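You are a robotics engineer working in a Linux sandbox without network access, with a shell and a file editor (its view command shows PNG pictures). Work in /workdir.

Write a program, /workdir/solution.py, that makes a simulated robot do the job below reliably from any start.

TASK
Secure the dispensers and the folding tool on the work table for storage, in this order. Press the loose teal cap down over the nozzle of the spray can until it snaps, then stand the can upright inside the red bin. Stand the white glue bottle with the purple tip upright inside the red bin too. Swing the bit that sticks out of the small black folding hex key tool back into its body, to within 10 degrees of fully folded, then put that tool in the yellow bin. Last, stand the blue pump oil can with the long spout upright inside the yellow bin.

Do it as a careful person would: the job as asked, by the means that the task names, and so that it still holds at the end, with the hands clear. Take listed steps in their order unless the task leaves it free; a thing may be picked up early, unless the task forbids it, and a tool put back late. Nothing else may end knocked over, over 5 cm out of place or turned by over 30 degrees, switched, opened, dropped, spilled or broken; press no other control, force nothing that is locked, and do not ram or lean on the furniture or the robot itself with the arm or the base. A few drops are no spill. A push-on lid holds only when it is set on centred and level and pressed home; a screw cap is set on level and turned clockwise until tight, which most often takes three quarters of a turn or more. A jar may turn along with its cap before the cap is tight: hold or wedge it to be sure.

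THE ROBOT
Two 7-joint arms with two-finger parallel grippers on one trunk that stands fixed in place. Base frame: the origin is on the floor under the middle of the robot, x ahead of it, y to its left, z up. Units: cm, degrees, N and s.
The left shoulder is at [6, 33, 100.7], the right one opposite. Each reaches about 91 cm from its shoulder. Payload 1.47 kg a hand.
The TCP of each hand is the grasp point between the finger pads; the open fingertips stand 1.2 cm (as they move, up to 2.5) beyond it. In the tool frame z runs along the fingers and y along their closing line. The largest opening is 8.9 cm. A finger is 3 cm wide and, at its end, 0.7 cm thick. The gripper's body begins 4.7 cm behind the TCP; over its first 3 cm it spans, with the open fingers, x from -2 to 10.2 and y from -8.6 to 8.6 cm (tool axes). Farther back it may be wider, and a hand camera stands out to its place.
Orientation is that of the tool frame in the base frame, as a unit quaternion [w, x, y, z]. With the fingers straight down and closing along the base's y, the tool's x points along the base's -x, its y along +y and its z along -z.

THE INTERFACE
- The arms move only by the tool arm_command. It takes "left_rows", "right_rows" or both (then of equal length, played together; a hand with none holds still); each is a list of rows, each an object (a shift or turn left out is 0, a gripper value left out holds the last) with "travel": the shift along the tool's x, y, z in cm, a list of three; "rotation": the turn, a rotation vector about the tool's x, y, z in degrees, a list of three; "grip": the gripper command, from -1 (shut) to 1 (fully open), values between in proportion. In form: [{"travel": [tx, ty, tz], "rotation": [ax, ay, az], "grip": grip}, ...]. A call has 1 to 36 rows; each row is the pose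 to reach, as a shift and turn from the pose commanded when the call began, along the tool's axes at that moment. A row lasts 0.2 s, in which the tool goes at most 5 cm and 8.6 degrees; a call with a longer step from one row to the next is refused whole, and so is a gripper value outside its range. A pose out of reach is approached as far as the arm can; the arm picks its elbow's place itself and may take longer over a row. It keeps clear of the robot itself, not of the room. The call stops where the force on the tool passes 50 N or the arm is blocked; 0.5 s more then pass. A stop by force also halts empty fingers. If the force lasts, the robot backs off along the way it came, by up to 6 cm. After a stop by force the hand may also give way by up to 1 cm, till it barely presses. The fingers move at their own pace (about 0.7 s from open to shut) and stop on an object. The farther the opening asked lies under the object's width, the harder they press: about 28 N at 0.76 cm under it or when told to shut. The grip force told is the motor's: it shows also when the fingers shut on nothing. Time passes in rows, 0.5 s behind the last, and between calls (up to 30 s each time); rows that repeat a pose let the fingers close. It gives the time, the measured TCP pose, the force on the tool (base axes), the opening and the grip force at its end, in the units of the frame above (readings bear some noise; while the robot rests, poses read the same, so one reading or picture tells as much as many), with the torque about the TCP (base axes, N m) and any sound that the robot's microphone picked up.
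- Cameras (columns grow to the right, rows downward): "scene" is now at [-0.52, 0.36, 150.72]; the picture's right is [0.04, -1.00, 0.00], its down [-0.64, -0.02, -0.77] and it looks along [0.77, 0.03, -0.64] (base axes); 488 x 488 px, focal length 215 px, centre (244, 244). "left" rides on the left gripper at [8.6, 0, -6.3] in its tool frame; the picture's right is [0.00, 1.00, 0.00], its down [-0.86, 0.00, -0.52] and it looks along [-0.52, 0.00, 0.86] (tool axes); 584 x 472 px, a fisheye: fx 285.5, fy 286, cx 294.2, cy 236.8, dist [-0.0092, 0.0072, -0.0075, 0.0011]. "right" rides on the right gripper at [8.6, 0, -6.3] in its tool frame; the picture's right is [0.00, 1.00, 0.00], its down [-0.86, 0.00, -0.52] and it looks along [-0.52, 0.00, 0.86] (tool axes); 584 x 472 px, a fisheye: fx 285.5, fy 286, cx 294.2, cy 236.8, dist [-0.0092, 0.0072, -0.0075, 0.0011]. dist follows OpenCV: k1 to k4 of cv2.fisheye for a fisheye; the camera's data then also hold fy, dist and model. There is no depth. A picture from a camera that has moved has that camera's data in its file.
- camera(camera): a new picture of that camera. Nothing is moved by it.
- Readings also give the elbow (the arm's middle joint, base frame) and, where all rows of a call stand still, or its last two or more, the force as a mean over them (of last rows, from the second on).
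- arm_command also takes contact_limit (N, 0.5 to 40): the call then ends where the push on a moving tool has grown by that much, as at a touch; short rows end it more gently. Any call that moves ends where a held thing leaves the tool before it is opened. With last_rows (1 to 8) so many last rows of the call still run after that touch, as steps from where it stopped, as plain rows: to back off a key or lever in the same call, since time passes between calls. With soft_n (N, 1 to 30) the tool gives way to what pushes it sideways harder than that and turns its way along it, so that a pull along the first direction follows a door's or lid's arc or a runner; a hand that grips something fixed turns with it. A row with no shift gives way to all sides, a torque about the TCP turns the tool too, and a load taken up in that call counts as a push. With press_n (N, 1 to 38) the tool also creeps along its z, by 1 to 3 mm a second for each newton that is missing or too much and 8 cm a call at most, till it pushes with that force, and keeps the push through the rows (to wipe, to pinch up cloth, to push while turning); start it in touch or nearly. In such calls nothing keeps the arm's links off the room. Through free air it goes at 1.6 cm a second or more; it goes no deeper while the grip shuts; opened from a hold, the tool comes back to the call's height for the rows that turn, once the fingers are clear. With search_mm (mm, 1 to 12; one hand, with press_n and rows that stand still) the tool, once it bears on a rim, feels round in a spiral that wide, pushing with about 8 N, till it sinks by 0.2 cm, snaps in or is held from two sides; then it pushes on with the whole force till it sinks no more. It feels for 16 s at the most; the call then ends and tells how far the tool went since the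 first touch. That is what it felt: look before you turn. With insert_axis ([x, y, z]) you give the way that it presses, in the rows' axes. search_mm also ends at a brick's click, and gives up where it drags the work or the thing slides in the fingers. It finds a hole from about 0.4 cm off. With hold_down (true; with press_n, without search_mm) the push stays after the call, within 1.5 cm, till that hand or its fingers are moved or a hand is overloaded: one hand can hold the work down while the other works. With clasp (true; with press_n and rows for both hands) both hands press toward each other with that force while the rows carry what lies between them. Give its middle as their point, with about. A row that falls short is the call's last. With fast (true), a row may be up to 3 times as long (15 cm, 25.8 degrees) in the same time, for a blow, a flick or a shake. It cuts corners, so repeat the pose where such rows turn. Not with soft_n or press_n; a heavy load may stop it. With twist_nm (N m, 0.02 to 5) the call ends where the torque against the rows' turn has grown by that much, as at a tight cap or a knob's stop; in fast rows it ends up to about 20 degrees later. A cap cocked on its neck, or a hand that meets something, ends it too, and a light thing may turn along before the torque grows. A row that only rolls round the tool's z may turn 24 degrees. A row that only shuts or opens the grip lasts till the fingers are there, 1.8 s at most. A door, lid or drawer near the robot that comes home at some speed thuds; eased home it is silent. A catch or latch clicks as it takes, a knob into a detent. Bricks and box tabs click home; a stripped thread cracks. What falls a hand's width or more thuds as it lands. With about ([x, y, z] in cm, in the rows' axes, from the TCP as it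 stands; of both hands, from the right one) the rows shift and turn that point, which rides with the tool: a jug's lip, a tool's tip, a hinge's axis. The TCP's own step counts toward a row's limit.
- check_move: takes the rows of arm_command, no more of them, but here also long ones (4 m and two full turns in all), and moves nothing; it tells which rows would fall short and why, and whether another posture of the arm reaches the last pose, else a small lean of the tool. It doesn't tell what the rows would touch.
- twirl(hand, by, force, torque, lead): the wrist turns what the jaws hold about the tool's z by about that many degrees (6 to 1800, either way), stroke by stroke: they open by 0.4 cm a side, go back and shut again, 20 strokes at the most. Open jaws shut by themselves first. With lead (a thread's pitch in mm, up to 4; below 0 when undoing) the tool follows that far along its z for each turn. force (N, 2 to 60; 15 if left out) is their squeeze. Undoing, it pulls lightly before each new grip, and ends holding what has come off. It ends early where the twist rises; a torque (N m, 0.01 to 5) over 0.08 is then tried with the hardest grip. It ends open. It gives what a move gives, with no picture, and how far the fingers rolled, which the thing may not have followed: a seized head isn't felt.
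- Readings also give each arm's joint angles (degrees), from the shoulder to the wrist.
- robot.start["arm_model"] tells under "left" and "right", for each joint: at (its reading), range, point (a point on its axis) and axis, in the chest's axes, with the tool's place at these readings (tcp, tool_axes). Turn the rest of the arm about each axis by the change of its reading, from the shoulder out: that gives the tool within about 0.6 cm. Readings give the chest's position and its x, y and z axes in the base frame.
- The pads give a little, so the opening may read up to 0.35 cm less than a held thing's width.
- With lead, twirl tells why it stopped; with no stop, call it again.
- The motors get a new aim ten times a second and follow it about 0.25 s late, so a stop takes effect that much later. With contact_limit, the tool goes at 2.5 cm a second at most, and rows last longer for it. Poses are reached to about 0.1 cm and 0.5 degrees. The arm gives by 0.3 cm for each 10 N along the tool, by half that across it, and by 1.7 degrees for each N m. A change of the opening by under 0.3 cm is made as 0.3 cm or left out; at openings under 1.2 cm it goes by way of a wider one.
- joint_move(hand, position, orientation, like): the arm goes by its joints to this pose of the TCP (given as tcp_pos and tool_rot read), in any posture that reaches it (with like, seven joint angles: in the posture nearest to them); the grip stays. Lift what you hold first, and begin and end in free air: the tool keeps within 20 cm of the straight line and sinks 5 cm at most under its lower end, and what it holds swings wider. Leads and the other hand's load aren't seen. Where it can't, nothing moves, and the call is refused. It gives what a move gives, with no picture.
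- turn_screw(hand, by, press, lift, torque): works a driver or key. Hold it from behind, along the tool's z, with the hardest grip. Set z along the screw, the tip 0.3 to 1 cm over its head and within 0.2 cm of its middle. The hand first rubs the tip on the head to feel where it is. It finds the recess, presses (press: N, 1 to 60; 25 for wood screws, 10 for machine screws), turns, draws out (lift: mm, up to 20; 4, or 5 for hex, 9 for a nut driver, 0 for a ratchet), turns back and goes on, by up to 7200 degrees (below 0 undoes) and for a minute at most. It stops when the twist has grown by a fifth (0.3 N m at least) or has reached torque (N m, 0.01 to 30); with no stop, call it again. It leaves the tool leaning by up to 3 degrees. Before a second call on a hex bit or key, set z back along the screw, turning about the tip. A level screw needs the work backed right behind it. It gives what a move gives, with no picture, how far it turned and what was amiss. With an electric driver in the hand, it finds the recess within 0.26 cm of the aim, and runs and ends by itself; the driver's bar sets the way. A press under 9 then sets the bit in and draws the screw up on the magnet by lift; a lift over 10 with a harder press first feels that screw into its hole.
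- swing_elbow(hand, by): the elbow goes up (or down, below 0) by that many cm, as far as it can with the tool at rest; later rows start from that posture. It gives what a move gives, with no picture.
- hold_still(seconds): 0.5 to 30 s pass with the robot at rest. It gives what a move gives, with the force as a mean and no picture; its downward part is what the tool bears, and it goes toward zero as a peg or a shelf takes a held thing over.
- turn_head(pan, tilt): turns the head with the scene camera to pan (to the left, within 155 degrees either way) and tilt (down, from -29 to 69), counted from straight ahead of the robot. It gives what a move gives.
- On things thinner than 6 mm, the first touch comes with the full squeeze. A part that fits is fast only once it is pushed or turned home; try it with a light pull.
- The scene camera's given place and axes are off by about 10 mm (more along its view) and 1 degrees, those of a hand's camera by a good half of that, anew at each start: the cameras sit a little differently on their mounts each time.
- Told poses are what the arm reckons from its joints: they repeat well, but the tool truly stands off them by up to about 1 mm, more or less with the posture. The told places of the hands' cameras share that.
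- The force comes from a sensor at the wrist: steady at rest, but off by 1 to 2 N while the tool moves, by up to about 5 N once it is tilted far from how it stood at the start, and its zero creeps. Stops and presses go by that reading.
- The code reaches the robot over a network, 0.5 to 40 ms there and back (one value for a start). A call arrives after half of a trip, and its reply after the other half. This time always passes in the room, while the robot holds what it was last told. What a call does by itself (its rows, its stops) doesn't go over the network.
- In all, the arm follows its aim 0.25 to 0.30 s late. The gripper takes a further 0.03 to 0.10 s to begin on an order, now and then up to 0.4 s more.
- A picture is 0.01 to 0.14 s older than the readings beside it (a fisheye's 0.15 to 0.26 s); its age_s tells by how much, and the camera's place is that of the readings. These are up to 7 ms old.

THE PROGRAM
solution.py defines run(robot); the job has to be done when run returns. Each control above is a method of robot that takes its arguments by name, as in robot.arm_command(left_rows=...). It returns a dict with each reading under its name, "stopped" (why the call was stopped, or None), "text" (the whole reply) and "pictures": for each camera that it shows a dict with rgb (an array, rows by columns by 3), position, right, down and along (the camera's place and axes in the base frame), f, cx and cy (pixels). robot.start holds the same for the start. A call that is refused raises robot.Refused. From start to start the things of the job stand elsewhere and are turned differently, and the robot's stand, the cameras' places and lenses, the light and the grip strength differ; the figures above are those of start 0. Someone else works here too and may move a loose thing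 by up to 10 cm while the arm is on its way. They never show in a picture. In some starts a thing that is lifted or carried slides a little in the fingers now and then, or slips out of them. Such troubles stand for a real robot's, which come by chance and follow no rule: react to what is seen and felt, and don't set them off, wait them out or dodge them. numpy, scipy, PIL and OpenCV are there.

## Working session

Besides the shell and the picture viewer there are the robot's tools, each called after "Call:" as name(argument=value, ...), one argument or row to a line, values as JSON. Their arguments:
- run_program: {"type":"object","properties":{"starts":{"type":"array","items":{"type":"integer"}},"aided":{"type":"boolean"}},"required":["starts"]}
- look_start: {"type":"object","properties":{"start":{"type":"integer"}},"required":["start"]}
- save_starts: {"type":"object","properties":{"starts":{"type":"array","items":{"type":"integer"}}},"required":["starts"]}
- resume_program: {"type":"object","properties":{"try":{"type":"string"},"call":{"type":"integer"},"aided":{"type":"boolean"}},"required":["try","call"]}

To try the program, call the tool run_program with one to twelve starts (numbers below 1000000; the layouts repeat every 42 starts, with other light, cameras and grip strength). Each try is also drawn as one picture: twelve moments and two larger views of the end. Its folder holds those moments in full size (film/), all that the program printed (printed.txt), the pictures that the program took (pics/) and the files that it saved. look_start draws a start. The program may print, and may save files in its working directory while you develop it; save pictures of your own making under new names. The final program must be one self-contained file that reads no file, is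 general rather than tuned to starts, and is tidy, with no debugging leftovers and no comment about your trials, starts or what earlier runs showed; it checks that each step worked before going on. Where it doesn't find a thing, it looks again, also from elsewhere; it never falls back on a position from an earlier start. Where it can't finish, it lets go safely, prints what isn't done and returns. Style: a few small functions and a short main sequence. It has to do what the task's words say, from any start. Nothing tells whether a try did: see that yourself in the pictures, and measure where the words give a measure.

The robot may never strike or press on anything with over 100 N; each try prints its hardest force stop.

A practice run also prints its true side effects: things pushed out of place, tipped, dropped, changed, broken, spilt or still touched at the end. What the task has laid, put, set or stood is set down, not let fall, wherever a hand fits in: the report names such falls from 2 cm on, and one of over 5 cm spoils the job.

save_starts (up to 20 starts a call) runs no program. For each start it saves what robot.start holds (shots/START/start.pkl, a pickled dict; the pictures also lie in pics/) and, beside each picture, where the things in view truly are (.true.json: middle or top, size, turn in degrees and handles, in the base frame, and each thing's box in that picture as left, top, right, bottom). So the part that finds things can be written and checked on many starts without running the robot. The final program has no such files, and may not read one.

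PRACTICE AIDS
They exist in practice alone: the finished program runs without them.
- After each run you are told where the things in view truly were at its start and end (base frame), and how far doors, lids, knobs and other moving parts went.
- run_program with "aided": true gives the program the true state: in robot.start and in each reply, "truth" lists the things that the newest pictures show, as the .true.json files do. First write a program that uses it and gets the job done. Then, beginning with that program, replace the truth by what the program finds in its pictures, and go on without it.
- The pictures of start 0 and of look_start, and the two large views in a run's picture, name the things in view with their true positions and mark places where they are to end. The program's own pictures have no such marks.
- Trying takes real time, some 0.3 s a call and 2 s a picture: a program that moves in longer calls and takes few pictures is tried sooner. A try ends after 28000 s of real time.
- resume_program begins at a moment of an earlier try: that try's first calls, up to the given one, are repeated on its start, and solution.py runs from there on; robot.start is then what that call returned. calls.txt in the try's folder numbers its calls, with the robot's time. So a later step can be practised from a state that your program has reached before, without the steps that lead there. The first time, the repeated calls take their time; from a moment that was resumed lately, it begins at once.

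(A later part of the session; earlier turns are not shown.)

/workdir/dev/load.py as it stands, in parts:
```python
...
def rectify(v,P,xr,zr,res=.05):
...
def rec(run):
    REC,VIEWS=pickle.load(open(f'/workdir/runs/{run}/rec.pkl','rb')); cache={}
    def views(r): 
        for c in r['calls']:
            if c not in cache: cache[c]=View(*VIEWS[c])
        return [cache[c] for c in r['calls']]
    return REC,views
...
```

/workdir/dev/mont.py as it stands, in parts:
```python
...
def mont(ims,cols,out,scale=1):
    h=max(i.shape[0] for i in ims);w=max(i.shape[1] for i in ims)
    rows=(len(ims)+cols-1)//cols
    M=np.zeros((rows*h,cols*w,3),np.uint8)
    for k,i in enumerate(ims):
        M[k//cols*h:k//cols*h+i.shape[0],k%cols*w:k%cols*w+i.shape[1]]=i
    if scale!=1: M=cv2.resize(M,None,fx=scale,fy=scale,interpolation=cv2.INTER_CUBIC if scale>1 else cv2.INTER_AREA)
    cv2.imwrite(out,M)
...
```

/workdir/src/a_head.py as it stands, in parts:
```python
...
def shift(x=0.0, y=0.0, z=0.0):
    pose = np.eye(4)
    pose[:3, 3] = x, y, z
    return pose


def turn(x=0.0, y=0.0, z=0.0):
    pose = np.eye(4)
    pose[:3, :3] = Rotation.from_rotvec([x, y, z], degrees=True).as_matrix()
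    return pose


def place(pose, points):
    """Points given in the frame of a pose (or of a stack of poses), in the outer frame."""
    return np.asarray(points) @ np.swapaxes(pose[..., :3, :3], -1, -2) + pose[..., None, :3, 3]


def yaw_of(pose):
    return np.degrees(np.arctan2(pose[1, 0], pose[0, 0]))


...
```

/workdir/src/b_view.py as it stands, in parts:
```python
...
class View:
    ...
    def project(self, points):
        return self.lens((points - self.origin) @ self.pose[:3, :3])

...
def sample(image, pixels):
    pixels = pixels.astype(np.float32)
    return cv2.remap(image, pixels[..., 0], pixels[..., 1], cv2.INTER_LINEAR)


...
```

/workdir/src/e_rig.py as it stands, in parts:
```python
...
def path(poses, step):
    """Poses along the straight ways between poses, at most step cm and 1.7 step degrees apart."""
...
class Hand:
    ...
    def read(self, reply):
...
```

```bash
cd /workdir && grep -n "" runs/019_start1/log.txt | sed -n '40,140p' | cut -c1-190
```

```text
40:[115 165s] put_home True (0s)
41:[121 172s]   see capped can n2 q 0.70 [ 61.93 -13.88  71.98]  moved 0.3 err [ 0.03 -0.18] ttilt 0
42:[127 178s]   see red bin n2 q 0.77 [ 55.51 -14.54  71.58] face 0.24/0.00 yaw 8 tilt 0 moved 0.2 err [ 0.01 -0.24] 0.1 ttilt 0
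43:[133 183s]   see glue n2 q 0.90 [ 49.96 -35.52  71.58]  moved 0.1 err [-0.04 -0.02] ttilt 0
44:[133 183s] plan glue home=True right grasp [0] gap 3.0 (1s)
45:[138 190s]   see glue n1 q 0.78 [ 50.02 -35.98  71.58]  moved 0.5 err [ 0.02 -0.48] ttilt 0
46:[140 194s]   hold glue r w 2.9 F [ 0.1 -0.7  0.5] z -0.02
47:[141 196s]   hold glue r w 2.9 F [ 0.2 -0.5 -2.6] z 3.01
48:[141 196s] pick r [ 49.98 -35.53  89.95] w 2.9 F [ 0.2 -0.5 -2.6] q [ -3  -1  -1 130   0  51 -73] (0s)
49:[143 207s]   hold glue r w 2.9 F [ 0.2 -0.4 -2.2] z 14.98
50:[143 207s] carry r [ 53.56 -12.86 101.92] w 2.9 F [ 0.2 -0.4 -2.2] q [  12    8   12  100   -2   73 -149] (0s)
51:[145 208s]   see red bin n1 q 0.76 [ 55.75 -14.56  71.58] face 0.00/0.00 yaw 8 tilt 0 moved 0.2 err [ 0.25 -0.26] 0.1 ttilt 0
52:[145 208s] carry r [ 53.57 -12.86 101.9 ] w 2.9 F [ 0.1 -0.5 -2.3] q [  12    8   12   99   -2   73 -149] (0s)
53:[147 216s]   hold glue r w 2.9 F [-0.3 -0.4 -2.3] z 0.39
54:[149 220s] set_down True r [ 53.55 -12.78 101.81] w 3.95 F [ 0.3 -0.2  0.1] q [  11    8   13  100   -2   73 -149] (0s)
55:[149 220s] put_home True (1s)
56:[155 227s]   see glue n2 q 0.90 [ 53.46 -12.76  71.98]  moved 0.1 err [-0.04 -0.16] ttilt 0
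57:[162 234s]   see yellow bin n2 q 0.84 [55.67 39.33 71.58] face 0.65/0.00 yaw 33 tilt 0 moved 0.2 err [0.07 0.03] -0.1 ttilt 0
58:[168 240s]   see tool n2 q 0.74 [65.02 10.83 71.58] face 1.12/0.07 yaw 68 tilt 0 moved 0.1 err [-0.08  0.13] 1.0 ttilt 1
59:[168 240s] plan tool home=True left grasp [1] gap 3.0 (5s)
60:[173 254s]   see tool n1 q 0.68 [65.21 10.81 71.58] face 1.48/0.05 yaw 67 tilt 0 moved 0.2 err [0.11 0.11] 0.0 ttilt 1
61:[175 258s]   hold tool l w 4.09 F [-0.1  0.8  0. ] z -0.06
62:[176 260s]   hold tool l w 4.09 F [ 0.2  0.3 -1.8] z 3.03
63:[176 260s] pick l [65.22 11.51 77.61] w 4.09 F [ 0.2  0.3 -1.8] q [ 25  44  -3  86 -10  51  98] (0s)
64:[177 263s]   !! arm_command stopped in row 12 (left hand): the held thing left the tool; thud
65:[178 268s]   hold tool l w 0.0 F [ 0.  -0.7 -0.5] z 39.01
66:[180 271s] fold raised Lost('the tool is not in the fingers')
67:[186 276s]   see yellow bin n2 q 0.80 [55.68 39.34 71.58] face 0.64/0.00 yaw 33 tilt 0 moved 0.0 err [0.08 0.04] -0.3 ttilt 0
68:[193 284s]   see tool n2 q 0.64 [ 36.22 -18.05  71.58] face 0.16/0.00 yaw -84 tilt 0 moved 21.3 err [-31.18 -26.35] -131.7 ttilt 1
69:[193 284s] plan tool home=True left grasp [7] gap 1.1 (2s)
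70:[199 297s]   see tool n1 q 0.19 [ 36.36 -17.86  71.58] face 0.80/0.76 yaw -85 tilt 0 moved 0.2 err [-31.04 -26.16] -133.2 ttilt 1
71:[200 300s] pick raised Lost('the tool is not where it was seen')
72:[206 307s]   see yellow bin n2 q 0.82 [55.66 39.32 71.58] face 0.67/0.00 yaw 33 tilt 0 moved 0.0 err [0.06 0.02] -0.2 ttilt 0
73:[213 314s]   see tool n2 q 0.18 [ 35.64 -17.6   71.58] face 0.39/0.04 yaw -82 tilt 0 moved 0.7 err [-31.76 -25.9 ] -129.9 ttilt 1
74:[219 320s]   see tool n2 q 0.26 [ 36.94 -17.89  71.58] face 0.24/0.22 yaw -90 tilt 0 moved 0.7 err [-30.46 -26.19] -137.7 ttilt 1
75:[251 353s]   see tool n10 q 0.87 [67.44  8.45 71.58] face 0.69/0.13 yaw 48 tilt 0 moved 40.9 err [0.04 0.15] -0.3 ttilt 1
76:[251 353s] plan tool home=True left grasp [1] gap 3.0 (5s)
77:[257 367s]   see tool n1 q 0.71 [67.37  8.19 71.58] face 2.03/0.13 yaw 47 tilt 0 moved 0.3 err [-0.03 -0.11] -1.0 ttilt 1
78:[259 372s]   hold tool l w 4.09 F [-0.4  0.5 -0.2] z -0.04
79:[260 374s]   hold tool l w 4.09 F [ 0.1  0.4 -1.6] z 2.97
80:[260 374s] pick l [67.89  8.98 77.55] w 4.09 F [ 0.1  0.4 -1.6] q [ 25  49  -1  78 -11  50  78] (0s)
81:[262 377s]   !! refused joint_move it found no way there; nothing moved
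82:[263 385s]   hold tool l w 4.09 F [-0.2 -0.8 -2. ] z 39.06
83:[276 417s]   !! refused joint_move it found no way there; nothing moved
84:[277 424s]   hold tool l w 4.09 F [ 0.2  0.  -1.6] z 23.91
85:[277 424s] fold True bit 0.0 depth [-0.03  0.04  2.07] (1s)
86:[278 432s]   hold tool l w 4.09 F [ 0.5  0.2 -1.7] z 15.45
87:[278 432s] carry l [58.36 43.44 90.03] w 4.09 F [ 0.5  0.2 -1.7] q [  7  17 -20 108   7  56 107] (0s)
88:[280 433s]   see yellow bin n1 q 0.84 [55.63 39.41 71.58] face 0.36/0.00 yaw 33 tilt 0 moved 0.1 err [0.03 0.11] -0.3 ttilt 0
89:[280 433s] carry l [58.36 43.45 90.03] w 4.09 F [ 0.5  0.2 -1.8] q [  7  17 -20 108   7  56 107] (0s)
90:[282 442s]   hold tool l w 4.09 F [ 0.6  0.1 -1.3] z 0.7
91:[284 446s] set_down True l [58.23 43.45 98.54] w 5.11 F [ 0.2  0.2 -0.2] q [  8  12 -21 100   5  69 108] (0s)
92:[284 446s] put_home True (1s)
93:[290 453s]   see tool n2 q 0.49 [59.39 42.39 72.69] face 0.03/0.03 yaw 125 tilt 0 moved 0.5 err [-0.11  0.19] 0.6 ttilt 1
94:[296 460s]   see yellow bin n2 q 0.80 [55.66 39.33 71.58] face 0.66/0.00 yaw 33 tilt 0 moved 0.0 err [0.06 0.03] -0.3 ttilt 0
95:[303 468s]   see oil can n2 q 0.76 [ 52.46 -52.45  71.57] face 0.66/0.07 yaw 89 tilt 0 moved 0.0 err [ 0.01 -0.15] 0.4 ttilt 0
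96:[303 468s] plan oil can home=True NONE (1s)
97:[303 468s] plan oil can home=False right grasp [0] gap 3.0 (1s)
98:[308 477s]   see oil can n1 q 0.73 [ 52.57 -52.66  71.57] face 0.70/0.13 yaw 90 tilt 0 moved 0.2 err [ 0.12 -0.36] 0.6 ttilt 0
99:[310 481s]   hold oil can r w 0.88 F [ 0.4 -0.6  0.2] z -0.01
100:[311 482s]   hold oil can r w 0.88 F [ 0.1 -0.7 -3.7] z 2.98
101:[311 482s] pick r [ 52.37 -54.07  91.04] w 0.88 F [ 0.1 -0.7 -3.7] q [ -21   11   -4  113    2   56 -115] (0s)
102:[313 495s]   hold oil can r w 0.88 F [ 0.4 -0.7 -3.1] z 6.45
103:[313 495s] carry r [52.07  7.45 94.51] w 0.88 F [ 0.4 -0.7 -3.1] q [ 20  32  28  81 -15  71 -40] (1s)
104:[315 500s]   hold oil can r w 0.88 F [ 0.4 -0.4 -2.5] z 0.13
105:[317 503s] set_down True r [51.95  7.53 98.56] w 1.85 F [ 0.  -0.5  0. ] q [ 22  31  28  75 -15  78 -40] (0s)
106:[317 503s] put_aside  (1s)
107:[324 510s]   see yellow bin n2 q 0.82 [55.71 39.34 71.58] face 0.66/0.00 yaw 33 tilt 0 moved 0.1 err [0.11 0.04] -0.3 ttilt 0
108:[330 515s]   see oil can n2 q 0.71 [51.79  8.69 71.57] face 0.78/0.26 yaw 89 tilt 0 moved 0.4 err [-0.11 -0.01] -0.5 ttilt 0
109:[330 515s] plan oil can home=True left grasp [0] gap 3.0 (4s)
110:[335 525s]   see oil can n1 q 0.73 [51.85  8.64 71.57] face 0.72/0.10 yaw 90 tilt 0 moved 0.1 err [-0.05 -0.06] 0.1 ttilt 0
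111:[337 529s]   hold oil can l w 0.88 F [ 0.4 -0.1  0.1] z -0.02
112:[338 531s]   !! arm_command stopped in row 4 (left hand): the held thing left the tool;  
113:[338 531s]   hold oil can l w 0.0 F [ 0.3  0.  -0.1] z 3.01
114:[340 533s] pick raised Lost('the oil can is not in the fingers')
115:[346 541s]   see yellow bin n2 q 0.81 [55.69 39.34 71.58] face 0.65/0.00 yaw 33 tilt 0 moved 0.0 err [0.09 0.04] -0.3 ttilt 0
116:[352 546s]   see oil can n2 q 0.73 [51.6   7.88 71.57] face 0.85/0.34 yaw 95 tilt 1 moved 0.7 err [-0.04 -0.1 ] -0.2 ttilt 0
117:[352 546s] plan oil can home=True left grasp [0] gap 3.0 (4s)
118:[357 556s]   see oil can n1 q 0.73 [51.64  7.89 71.57] face 0.72/0.09 yaw 95 tilt 0 moved 0.0 err [-0.  -0.1] -0.2 ttilt 0
119:[359 560s]   hold oil can l w 0.88 F [0.8 0.  0.2] z 0.01
120:[360 561s]   hold oil can l w 0.24 F [0.1 0.1 0.1] z 3.14
121:[362 564s] pick raised Lost('the oil can is not in the fingers')
122:[368 570s]   see yellow bin n2 q 0.79 [55.68 39.35 71.58] face 0.67/0.00 yaw 33 tilt 0 moved 0.0 err [0.08 0.05] -0.2 ttilt 0
123:[374 575s]   see oil can n2 q 0.68 [51.81  7.32 71.57] face 0.79/0.29 yaw 95 tilt 0 moved 0.6 err [-0.04 -0.07] -0.4 ttilt 0
124:[374 575s] plan oil can home=True left grasp [0] gap 3.0 (4s)
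125:[379 586s]   see oil can n1 q 0.72 [51.84  7.37 71.57] face 0.69/0.10 yaw 95 tilt 0 moved 0.1 err [-0.01 -0.02] -0.1 ttilt 0
126:[381 590s]   hold oil can l w 0.88 F [0.  0.2 0. ] z -0.03
127:[382 591s]   hold oil can l w 0.88 F [ 0.2  0.1 -3.7] z 2.96
128:[382 591s] pick l [51.98  5.9  91.02] w 0.88 F [ 0.2  0.1 -3.7] q [ 28  15   2 108   0  57 125] (0s)
129:[383 596s]   hold oil can l w 0.88 F [ 0.1 -0.1 -3.7] z 14.87
130:[383 596s] carry l [ 51.58  35.46 102.93] w 0.88 F [ 0.1 -0.1 -3.7] q [ 10  -4 -13 111  -1  73  79] (0s)
131:[385 597s]   see yellow bin n1 q 0.74 [55.73 39.51 71.58] face 0.66/0.00 yaw 33 tilt 0 moved 0.2 err [0.13 0.21] -0.3 ttilt 0
132:[385 597s] carry l [ 51.58  35.46 102.91] w 0.88 F [ 0.  -0.1 -3.6] q [ 10  -4 -13 111  -1  73  79] (0s)
133:[387 606s]   hold oil can l w 0.88 F [ 0.2  0.2 -3. ] z 0.49
134:[389 610s] set_down True l [ 51.6   35.46 102.94] w 1.89 F [ 0.4  0.  -0.1] q [ 10  -4 -12 112  -1  73  79] (0s)
135:[389 610s] put_home True (1s)
136:[395 616s]   see oil can n2 q 0.48 [51.93 36.34 71.97] face 0.83/0.31 yaw 81 tilt 1 moved 0.6 err [-0.02 -0.33] -0.3 ttilt 0
137:[396 618s] real 959
```

```bash
cd /workdir && ls runs/019_start7 runs/019_start7/film; grep -n -B6 -A4 "left the tool" runs/019_start7/log.txt | cut -c1-170; echo; grep -n -B6 -A4 "left the tool" runs/019_start2/log.txt | cut -c1-170;  echo; grep -n -B4 -A6 "left the tool" runs/019_start6/log.txt | cut -c1-170; sed -n '68,73p;202,206p;225,230p' runs/019_start7/calls.txt | cut -c1-300
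```

```text
runs/019_start7:
calls.txt
film
film.png
log.txt
pics
printed.txt
rec.pkl
solution.py

runs/019_start7/film:
00_0s.png
01_23s.png
02_42s.png
03_70s.png
04_96s.png
05_116s.png
06_144s.png
07_170s.png
08_218s.png
09_276s.png
10_326s.png
11_391s.png
11-[56 71s] plan cap home=True NONE (0s)
12-[56 71s] plan cap home=False NONE (0s)
13-[62 78s]   see can n2 q 0.69 [59.63 13.8  71.59]  moved 0.0 err [0.03 0.1 ] ttilt 0
14-[62 78s] plan can home=False left grasp [0] gap 3.0 (0s)
15-[67 86s]   see can n1 q 0.69 [59.8  13.68 71.59]  moved 0.2 err [ 0.2  -0.02] ttilt 0
16-[69 91s]   hold can l w 6.6 F [-0.1  0.   0.3] z 0.01
17:[70 93s]   !! arm_command stopped in row 3 (left hand): the held thing left the tool;  
18-[70 93s]   hold can l w 4.16 F [-1.9  0.7  7. ] z 3.92
19-[72 96s] pick raised Lost('the can is not in the fingers')
20-[72 96s] make_room raised Lost('the can is not in the fingers')
21-[78 103s]   see can n2 q 0.66 [59.8  13.74 71.59]  moved 0.2 err [-0.    0.04] ttilt 0
--
73-[184 279s]   see capped can n2 q 0.70 [63.87 -2.72 71.99]  moved 0.2 err [-0.13 -0.02] ttilt 0
74-[190 284s]   see red bin n2 q 0.76 [64.69 -8.85 71.59] face 0.24/0.00 yaw 95 tilt 0 moved 0.0 err [-0.11  0.15] 0.4 ttilt 0
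75-[196 289s]   see glue n2 q 0.89 [ 60.59 -30.4   71.59]  moved 0.1 err [-0.01  0.1 ] ttilt 0
76-[196 289s] plan glue home=True right grasp [0] gap 3.0 (0s)
77-[201 296s]   see glue n1 q 0.73 [ 60.51 -30.81  71.59]  moved 0.4 err [-0.09 -0.31] ttilt 0
78-[203 300s]   hold glue r w 2.9 F [ 0.  -0.5  0.4] z -0.02
79:[204 302s]   !! arm_command stopped in row 4 (right hand): the held thing left the tool; 
80-[204 302s]   hold glue r w 1.25 F [-0.4 -0.2  0.7] z 3.02
81-[206 305s] pick raised Lost('the glue is not in the fingers')
82-[212 311s]   see red bin n2 q 0.74 [64.66 -8.83 71.59] face 0.24/0.00 yaw 95 tilt 0 moved 0.0 err [-0.14  0.17] 0.4 ttilt 0
83-[218 316s]   see glue n2 q 0.89 [ 60.93 -30.49  71.59]  moved 0.3 err [0.03 0.11] ttilt 0
84-[218 316s] plan glue home=True right grasp [0] gap 3.0 (0s)
85-[223 323s]   see glue n1 q 0.73 [ 60.81 -30.91  71.59]  moved 0.4 err [-0.09 -0.31] ttilt 0
86-[225 328s]   hold glue r w 2.9 F [ 0.3 -0.2  0.1] z 0.0
87-[226 329s]   hold glue r w 2.9 F [-0.2  0.  -2.5] z 2.98
88-[226 329s] pick r [ 60.91 -30.47  89.94] w 2.9 F [-0.2  0.  -2.5] q [  2  19   0 104   0  57 -67] (0s)
89:[227 333s]   !! arm_command stopped in row 14 (right hand): the held thing left the tool thud
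90-[227 333s]   hold glue r w 0.0 F [-0.4 -0.3 -0.2] z 20.99
91-[228 334s]   !! arm_command None thud, thud
92-[229 336s] carry raised Lost('the glue is not in the fingers')
93-[229 336s] put_home raised Lost('the glue is not in the fingers')

26-[87 109s]   see cap n2 q 0.88 [57.   22.96 71.51]  moved 0.0 err [-0.   -0.04] ttilt 0
27-[87 109s] plan cap home=True left grasp [3] gap 1.4 (0s)
28-[92 117s]   see cap n1 q 0.81 [56.93 22.93 71.51]  moved 0.1 err [-0.07 -0.07] ttilt 0
29-[94 122s]   hold cap l w 6.27 F [-0.3 -0.1  1. ] z 0.01
30-[95 123s]   hold cap l w 6.27 F [ 0.3  0.8 -0.1] z 2.96
31-[95 123s] pick l [56.97 23.   77.93] w 6.27 F [ 0.3  0.8 -0.1] q [ 28  40  -2  97 -40  72 140] (0s)
32:[96 126s]   !! arm_command stopped in row 15 (left hand): the held thing left the tool; thud
33-[96 126s]   hold cap l w 5.96 F [0.  0.1 0.2] z 19.61
34-[98 129s] carry raised Lost('the cap is not in the fingers')
35-[98 129s] put_home raised Lost('the cap is not in the fingers')
36-[104 135s]   see can n2 q 0.57 [73.43 11.84 71.51]  moved 0.2 err [-0.27  0.14] ttilt 4

68-[178 259s]   see tool n1 q 0.65 [45.68 18.65 71.5 ] face 0.72/0.08 yaw 174 tilt 0 moved 0.5 err [-0.42  0.05] 0.5 ttilt 1
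69-[180 263s]   hold tool l w 4.1 F [0.1 0.2 0.1] z 0.02
70-[181 264s]   hold tool l w 4.1 F [ 0.  -0.2 -1.5] z 3.0
71-[181 264s] pick l [46.83 18.84 77.28] w 4.1 F [ 0.  -0.2 -1.5] q [ 19  14   0 137   0  30  15] (0s)
72:[182 266s]   !! arm_command stopped in row 4 (left hand): the held thing left the tool;  
73-[183 268s]   hold tool l w 0.0 F [ 0.3 -0.5 -0.7] z 39.26
74-[185 271s] fold raised Lost('the tool is not in the fingers')
75-[191 277s]   see yellow bin n2 q 0.87 [39.47 52.53 71.5 ] face 0.56/0.00 yaw 13 tilt 0 moved 0.0 err [0.07 0.03] -0.0 ttilt 0
76-[198 284s]   see tool n2 q 0.39 [38.26 -3.98 71.5 ] face 0.11/0.04 yaw 22 tilt 0 moved 6.8 err [-10.14 -24.88] 153.9 ttilt 1
77-[198 284s] plan tool home=True NONE (0s)
78-[198 284s] plan tool home=False NONE (0s)
68 89.7 s arm_command
69 90.8 s arm_command
70 92.6 s arm_command
71 94.2 s arm_command
72 96.5 s arm_command
73 99.9 s joint_move
202 299.4 s arm_command
203 300.3 s arm_command
204 302.0 s arm_command
205 303.1 s arm_command
206 304.9 s arm_command
225 328.2 s arm_command
226 329.4 s arm_command
227 332.9 s arm_command
228 334.1 s arm_command
229 335.7 s arm_command
230 337.9 s joint_move
```

View /workdir/runs/019_start7/film.png

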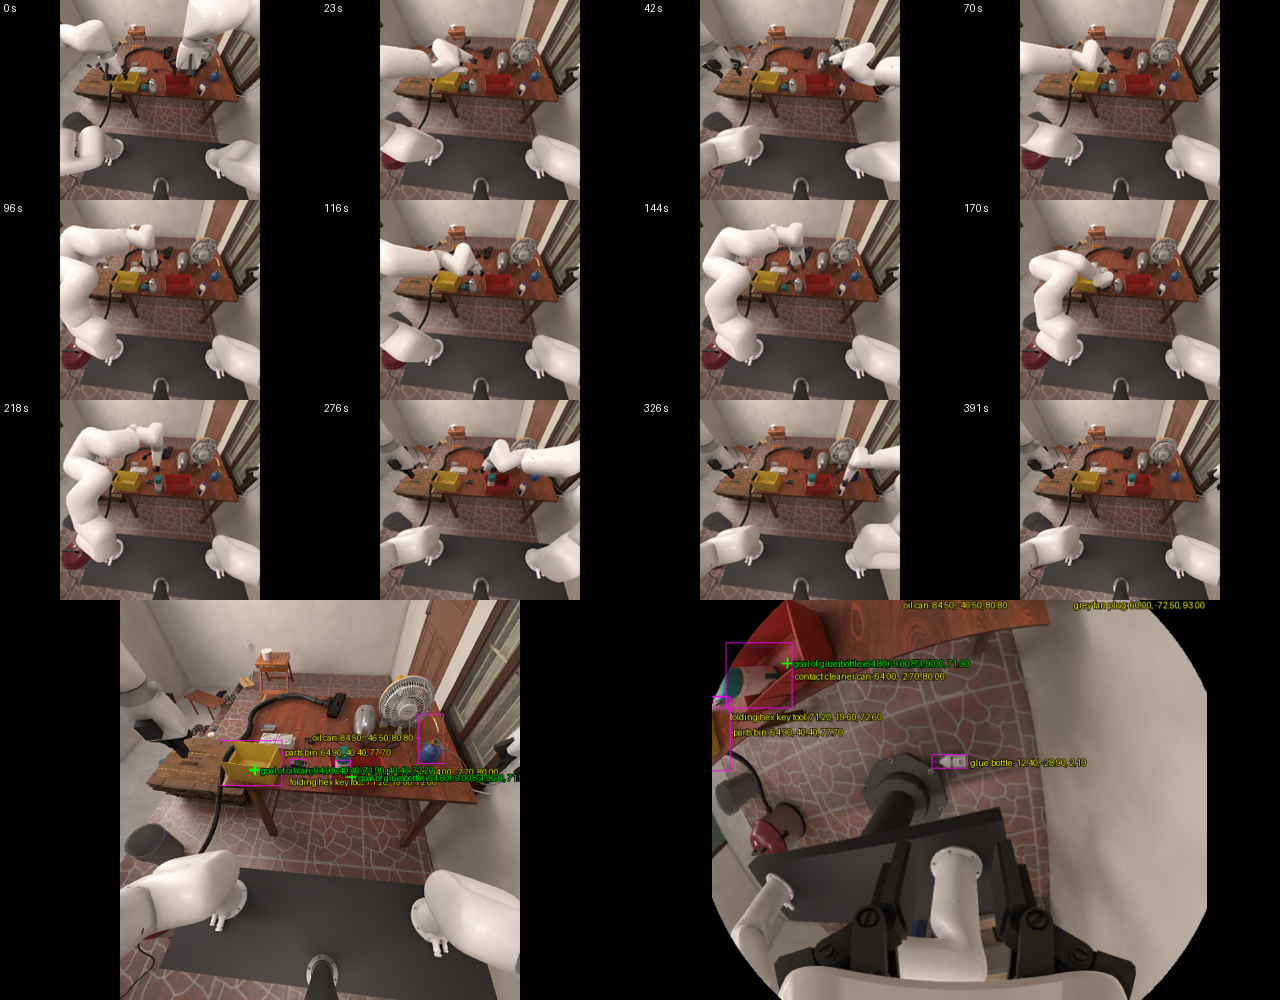

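```bash
cd /workdir && for d in runs/01[5-9]*; do [ -f $d/log.txt ] && echo -n "$(basename $d): " && grep -B1 "set_down True" $d/log.txt | grep hold | sed -E 's/.*hold (.*) [lr] w ([0-9.]+).* z (.*)/\1 \2 z\3;/' | tr '\n' ' ' && echo " LEFT $(grep -c 'left the tool' $d/log.txt)"; done; grep -l "left the tool" runs/*/*.txt | head -20
```

```text
015_start1: cap 6.51 z13.16;  LEFT 0
017_start1: cap 6.54 z13.18; capped can 6.61 z0.46; glue 2.9 z0.37;  LEFT 1
017_start9: cap 6.55 z13.05;  LEFT 0
018_start1:  LEFT 0
018_start2:  LEFT 0
018_start27: cap 6.29 z-0.04; cap 6.57 z13.06; capped can 6.57 z0.37; glue 2.95 z0.43; tool 4.07 z1.02; oil can 0.88 z0.23; oil can 0.88 z0.43;  LEFT 0
018_start9: cap 6.55 z13.11; capped can 6.61 z0.42; glue 2.95 z0.37; tool 4.09 z0.49; oil can 0.88 z0.11; oil can 0.88 z0.44;  LEFT 0
019_start1: cap 6.54 z13.14; capped can 6.54 z2.31; glue 2.9 z0.39; tool 4.09 z0.7; oil can 0.88 z0.13; oil can 0.88 z0.49;  LEFT 2
019_start10: cap 6.55 z13.08; capped can 6.51 z0.46; glue 2.92 z0.37; tool 4.07 z0.58; oil can 0.88 z0.1; oil can 0.88 z0.42;  LEFT 0
019_start11: cap 6.61 z13.05; capped can 6.61 z0.36; glue 2.91 z0.45; tool 4.09 z0.93; oil can 0.87 z0.0; oil can 0.87 z0.38;  LEFT 0
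019_start2: can 6.52 z0.5;  LEFT 1
019_start3: cap 6.61 z13.05; capped can 6.61 z0.42; glue 2.93 z0.44; tool 4.09 z0.7; oil can 0.87 z-0.0; oil can 0.87 z0.45;  LEFT 0
019_start4: cap 6.52 z13.1; capped can 6.56 z0.39; glue 2.92 z0.38; tool 4.08 z0.61; oil can 0.88 z0.22; oil can 0.88 z0.37;  LEFT 0
019_start5: cap 6.59 z13.01; capped can 6.56 z0.38; glue 2.96 z0.39; tool 4.08 z0.75; oil can 0.88 z0.63; oil can 0.88 z0.37;  LEFT 0
019_start6: cap 6.57 z13.09; capped can 6.57 z0.46; glue 2.93 z0.38; oil can 0.87 z0.88; oil can 0.87 z0.05; oil can 0.87 z0.07; oil can 0.87 z0.09; oil can 0.87 z0.54; oil can 0.87 z0.05; oil can 0.87 z0.01;  LEFT 1
019_start7: can 6.57 z0.15; cap 6.53 z13.12; capped can 6.6 z0.44;  LEFT 3
019_start8: cap 6.47 z13.09; capped can 6.55 z0.45; glue 2.92 z0.36; tool 4.07 z0.63; oil can 0.89 z-0.07; oil can 0.89 z0.36;  LEFT 0
runs/017_start1/log.txt
runs/019_start1/log.txt
runs/019_start2/log.txt
runs/019_start6/log.txt
runs/019_start7/log.txt
```

View /workdir/runs/019_start1/film.png

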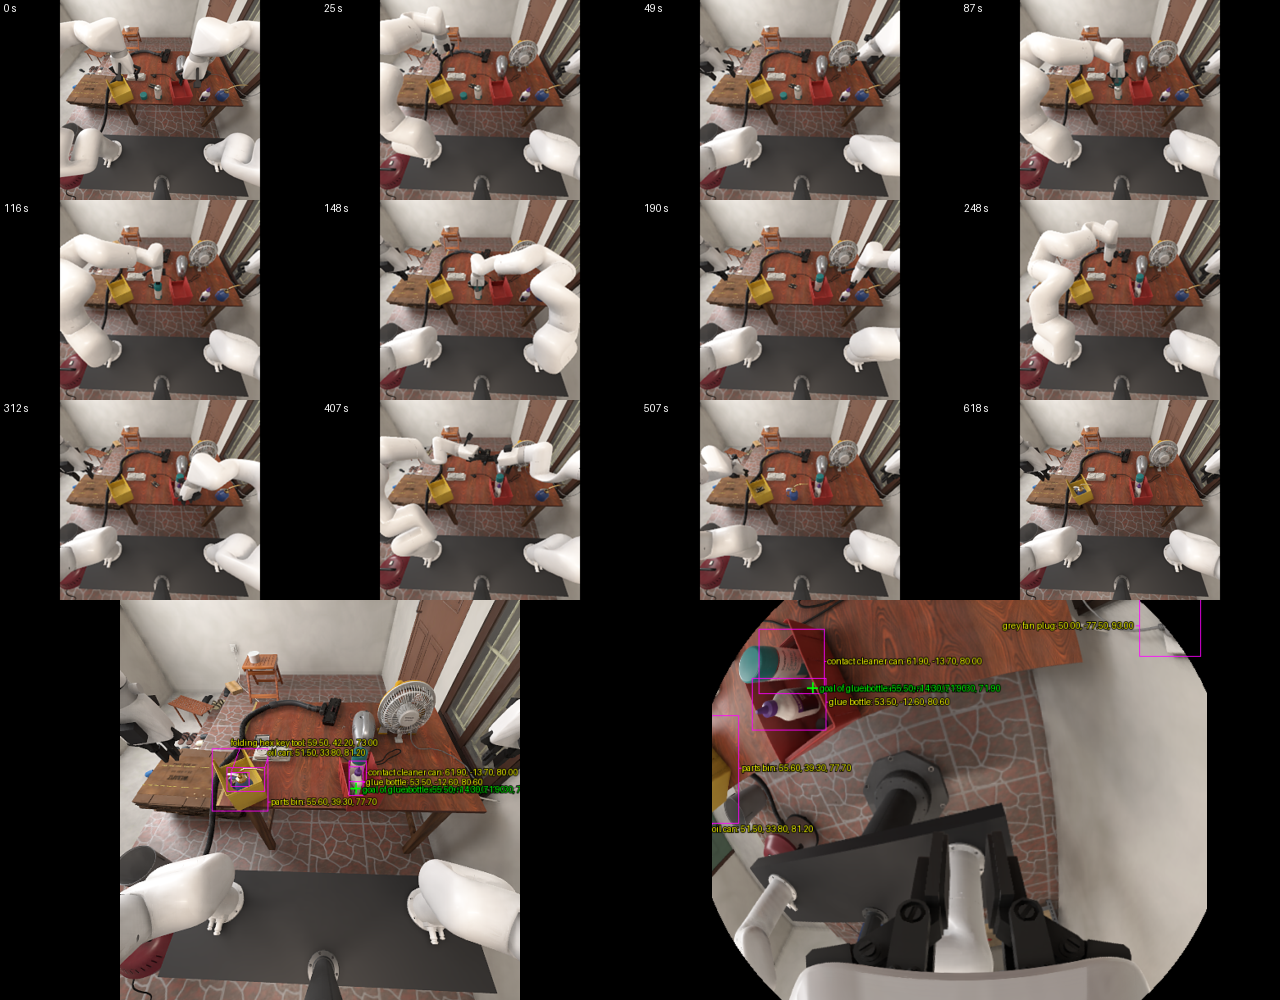

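```bash
cd /workdir && cat dev/load.py dev/mont.py dev/ed.py dev/show.py; python - <<'E'
import json
t=json.load(open('shots/9/pics/000_scene.true.json')) if __import__('os').path.exists('shots/9/pics/000_scene.true.json') else None
print(type(t))
for x in (t if isinstance(t,list) else t.get('things',t)): print(x)
E
ls runs | head -40
```

```text
exec(open('/workdir/dev/x.py').read())
from mont import mont
def survey(s):
    S,AT=pickle.load(open(f'/workdir/runs/009_start{s}/S.pkl','rb')); T=truthpose(AT)
    V=[]
    for h in ('left','right'):
        vs=[View(x,np.zeros(6),8.9) for x in S if x['hand']==h]
        calibrate(vs); V+=vs
    return V,T
def rectify(v,P,xr,zr,res=.05):
    x,z=np.meshgrid(np.arange(*xr,res),np.arange(*zr,res)[::-1])
    pts=place(P,np.dstack([x,0*x,z]))
    im=(sample(v.rgb,v.project(pts))[...,::-1]*255).astype(np.uint8).copy()
    for k in range(int(xr[0]),int(xr[1])+1):
        if k%2==0: cv2.line(im,(int((k-xr[0])/res),0),(int((k-xr[0])/res),6 if k else 20),(255,255,255))
    for k in range(int(zr[0]),int(zr[1])+1):
        if k%2==0: cv2.line(im,(0,int((zr[1]-k)/res)),(6 if k else 20,int((zr[1]-k)/res)),(255,255,255))
    return im
def rec(run):
    REC,VIEWS=pickle.load(open(f'/workdir/runs/{run}/rec.pkl','rb')); cache={}
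    def views(r): 
        for c in r['calls']:
            if c not in cache: cache[c]=View(*VIEWS[c])
        return [cache[c] for c in r['calls']]
    return REC,views
def u8(x):
    x=np.clip(x,0,1)*255
    return (x[...,::-1] if x.ndim==3 else np.dstack([x]*3)).astype(np.uint8).copy()
import sys,cv2,numpy as np
def mont(ims,cols,out,scale=1):
    h=max(i.shape[0] for i in ims);w=max(i.shape[1] for i in ims)
    rows=(len(ims)+cols-1)//cols
    M=np.zeros((rows*h,cols*w,3),np.uint8)
    for k,i in enumerate(ims):
        M[k//cols*h:k//cols*h+i.shape[0],k%cols*w:k%cols*w+i.shape[1]]=i
    if scale!=1: M=cv2.resize(M,None,fx=scale,fy=scale,interpolation=cv2.INTER_CUBIC if scale>1 else cv2.INTER_AREA)
    cv2.imwrite(out,M)
if __name__=='__main__':
    out=sys.argv[1];cols=int(sys.argv[2]);sc=float(sys.argv[3])
    mont([cv2.imread(f) for f in sys.argv[4:]],cols,out,sc)
import sys
def sub(f,a,b):
    f='/workdir/src/'+f; s=open(f).read(); assert s.count(a)==1,(f,s.count(a),a); open(f,'w').write(s.replace(a,b))
def between(f,a,z,b):
    f='/workdir/src/'+f; s=open(f).read(); i=s.index(a); j=s.index(z,i+1) if z else len(s); open(f,'w').write(s[:i]+b+s[j:])
# show.py scale  run:index-or-call ...   : crops with the true (green) and the found (magenta) outline
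exec(open('/workdir/dev/load.py').read())
ims=[]
for a in sys.argv[1:]:
    run,call=a.split(':'); REC,views=rec(run)
    for r in [r for r in REC if r['calls'][-1]==int(call)]:
        for v in views(r)[:2]:
            T=r['true'] if r['true'] is not None else r['pose']; n=r['name']; zc={'tool':1,'cap':2}.get(n,8); c=v.project(place(T,[[0,0,zc]]))[0]
            h=int(285/np.linalg.norm(v.origin-place(T,[[0,0,zc]])[0])*(20 if 'bin' in n else 13 if n=='oil can' else 9)); k=400/(2*h)
            M=np.array([[k,0,200-k*c[0]],[0,k,200-k*c[1]]])
            im=cv2.warpAffine(u8(v.rgb*(.6+.4*v.seen[...,None])*1.3),M,(400,400),flags=cv2.INTER_CUBIC)
            mk=cv2.warpAffine(u8(v.masks[OUTLINES[n][0][0]]*.6+.2*v.seen),M,(400,400))
            for P,col in ((T,(0,255,0)),(r['pose'],(255,0,255))):
              for _,pts in OUTLINES[n]:
                for p in v.project(place(P,contour(v,P,pts)))[::2]:
                    for i in (im,mk): cv2.circle(i,tuple(int(a) for a in M@[*p,1]),1,col,-1)
            ims+=[im,mk]
mont(ims[:12],4,'/tmp/m.png')
<class 'dict'>
{'name': 'contact cleaner can', 'centre': [51.4, 12.7, 79.6], 'size': [6.6, 6.6, 16.2], 'yaw': -137.0, 'tilt': 0, 'foot_top_z': [71.5, 87.6], 'box': [213, 268, 233, 306]}
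{'name': 'glue bottle', 'centre': [59.7, -26.9, 80.2], 'size': [6.6, 4.2, 17.5], 'yaw': -22.0, 'tilt': 0, 'foot_top_z': [71.5, 89.0], 'box': [325, 257, 345, 295]}
{'name': 'folding hex key tool', 'centre': [65.7, 17.4, 72.6], 'size': [4.1, 8.2, 2.2], 'yaw': 167.0, 'tilt': 1, 'foot_top_z': [71.4, 73.8], 'box': [207, 259, 229, 271]}
{'name': 'parts bin', 'centre': [56.2, 45.2, 77.7], 'size': [15.0, 23.5, 12.5], 'yaw': 0.0, 'tilt': 0, 'foot_top_z': [71.5, 84.0], 'handles': [[56.2, 33.8, 78.0]], 'box': [93, 242, 178, 298]}
{'name': 'oil can', 'centre': [58.2, -52.8, 80.8], 'size': [18.6, 7.8, 18.6], 'yaw': 71.0, 'tilt': 0, 'foot_top_z': [71.5, 90.1], 'handles': [[61.1, -44.2, 77.5]], 'box': [378, 267, 460, 304]}
{'name': 'parts bin', 'top': [56.2, 45.2, 71.9], 'size': [13.6, 22.1], 'yaw': 0.0}
{'name': 'lid', 'centre': [52.0, 23.0, 73.8], 'size': [6.6, 6.6, 4.6], 'yaw': 90.0, 'tilt': 0, 'foot_top_z': [71.5, 76.0], 'box': [187, 280, 206, 302]}
{'name': 'parts bin', 'centre': [58.0, -10.0, 77.7], 'size': [15.0, 23.5, 12.5], 'yaw': 180.0, 'tilt': 0, 'foot_top_z': [71.5, 84.0], 'handles': [[58.0, 1.4, 78.0]], 'box': [255, 250, 327, 307]}
002_start1
004_start13
005_start13
006_start13
007_start25
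008_start21
009_start0
009_start17
009_start26
009_start27
009_start30
009_start8
010_start1
011_start1
012_start1
013_start24
014_start9
015_start1
016_start1
016_start29
017_start1
017_start9
018_start1
018_start2
018_start27
018_start9
019_start1
019_start10
019_start11
019_start2
019_start3
019_start4
019_start5
019_start6
019_start7
019_start8
```

```bash
cd /workdir && cat > /tmp/a.py <<'E'
exec(open('/workdir/dev/load.py').read())
ims=[]
for run in ('019_start3','019_start5','019_start8','019_start10'):
    REC,views=rec(run)
    for r in REC:
        if r['name']=='glue' and len(r['calls'])==10:
            T=r['true']; vs=views(r)
            # most side-on, near views
            def sc(v):
                d=v.origin-place(T,[[0,0,10]])[0]; p=v.project(place(T,[[0,0,0],[0,0,17]]))
                ok=sample(v.seen,p[None]).min()
                return ok*np.linalg.norm(p[0]-p[1])*np.hypot(d[0],d[1])/np.linalg.norm(d)
            for v in sorted(vs,key=sc)[::-1][:2]:
                d=v.origin-T[:3,3]; P=shift(*T[:3,3])@turn(z=np.degrees(np.arctan2(d[1],d[0]))+90)
                im=rectify(v,P,(-6,6),(-2,20),.05); cv2.putText(im,f"{(yaw_of(P)-yaw_of(T))%180:.0f} {np.degrees(np.arctan2(d[2]-10,np.hypot(d[0],d[1]))):.0f}",(30,20),0,.6,(0,255,0)); ims.append(im)
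mont(ims,4,'/tmp/m.png')
E
python /tmp/a.py
```

```text
(no output)
```

View /tmp/m.png

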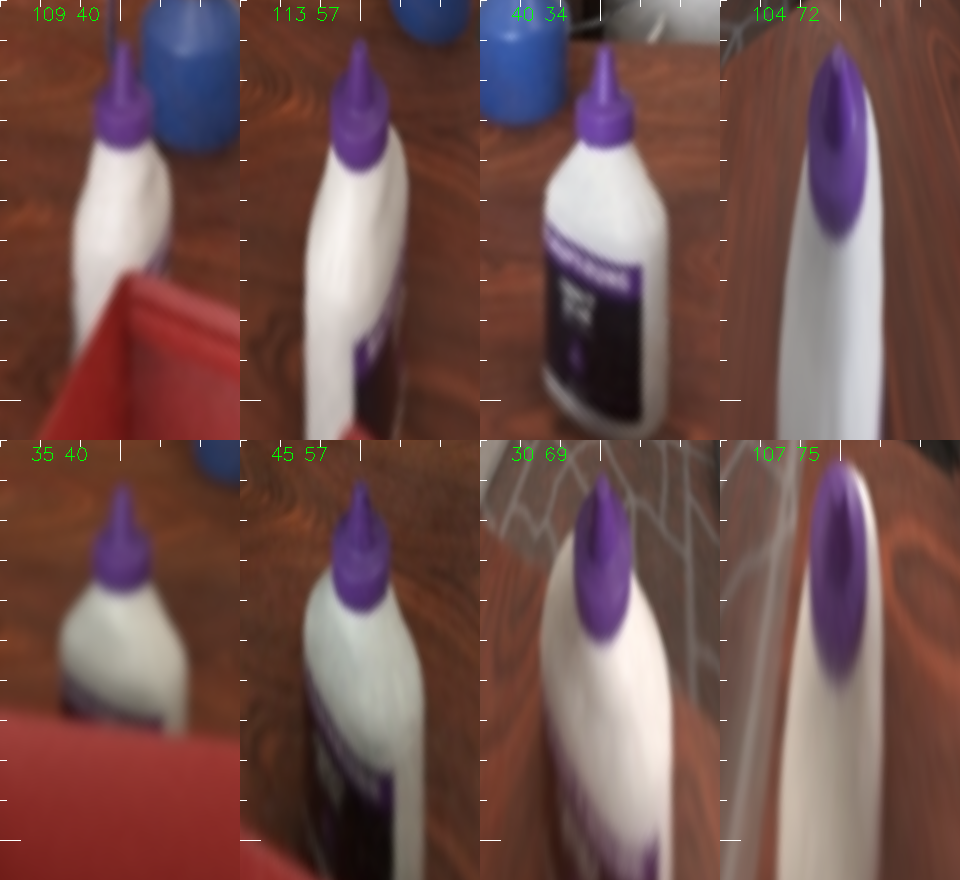

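```bash
cd /workdir && cat > /tmp/a.py <<'E'
exec(open('/workdir/dev/load.py').read())
ims=[]
for run in ('019_start3','019_start5','019_start8','019_start10','019_start6','019_start11'):
    REC,views=rec(run); c=[]
    for r in REC:
        if r['name']=='oil can' and r['true'] is not None:
            T=r['true']
            for v in views(r):
                d=v.origin-place(T,[[0,0,10]])[0]; p=v.project(place(T,[[0,0,0],[0,0,17],[6,0,10]]))
                ok=sample(v.seen,p[None]).min()
                c.append((ok*abs(d@T[:3,1])**2/np.linalg.norm(d)**3,v,T))
    _,v,T=max(c,key=lambda x:x[0]); ims.append(rectify(v,T,(-13,9),(-1,20),.05))
mont(ims,3,'/tmp/m.png')
E
python /tmp/a.py; python dev/show.py 019_start4:167 019_start4:172 && cp /tmp/m.png /tmp/m2.png; python /tmp/a.py
```

```text
(no output)
```

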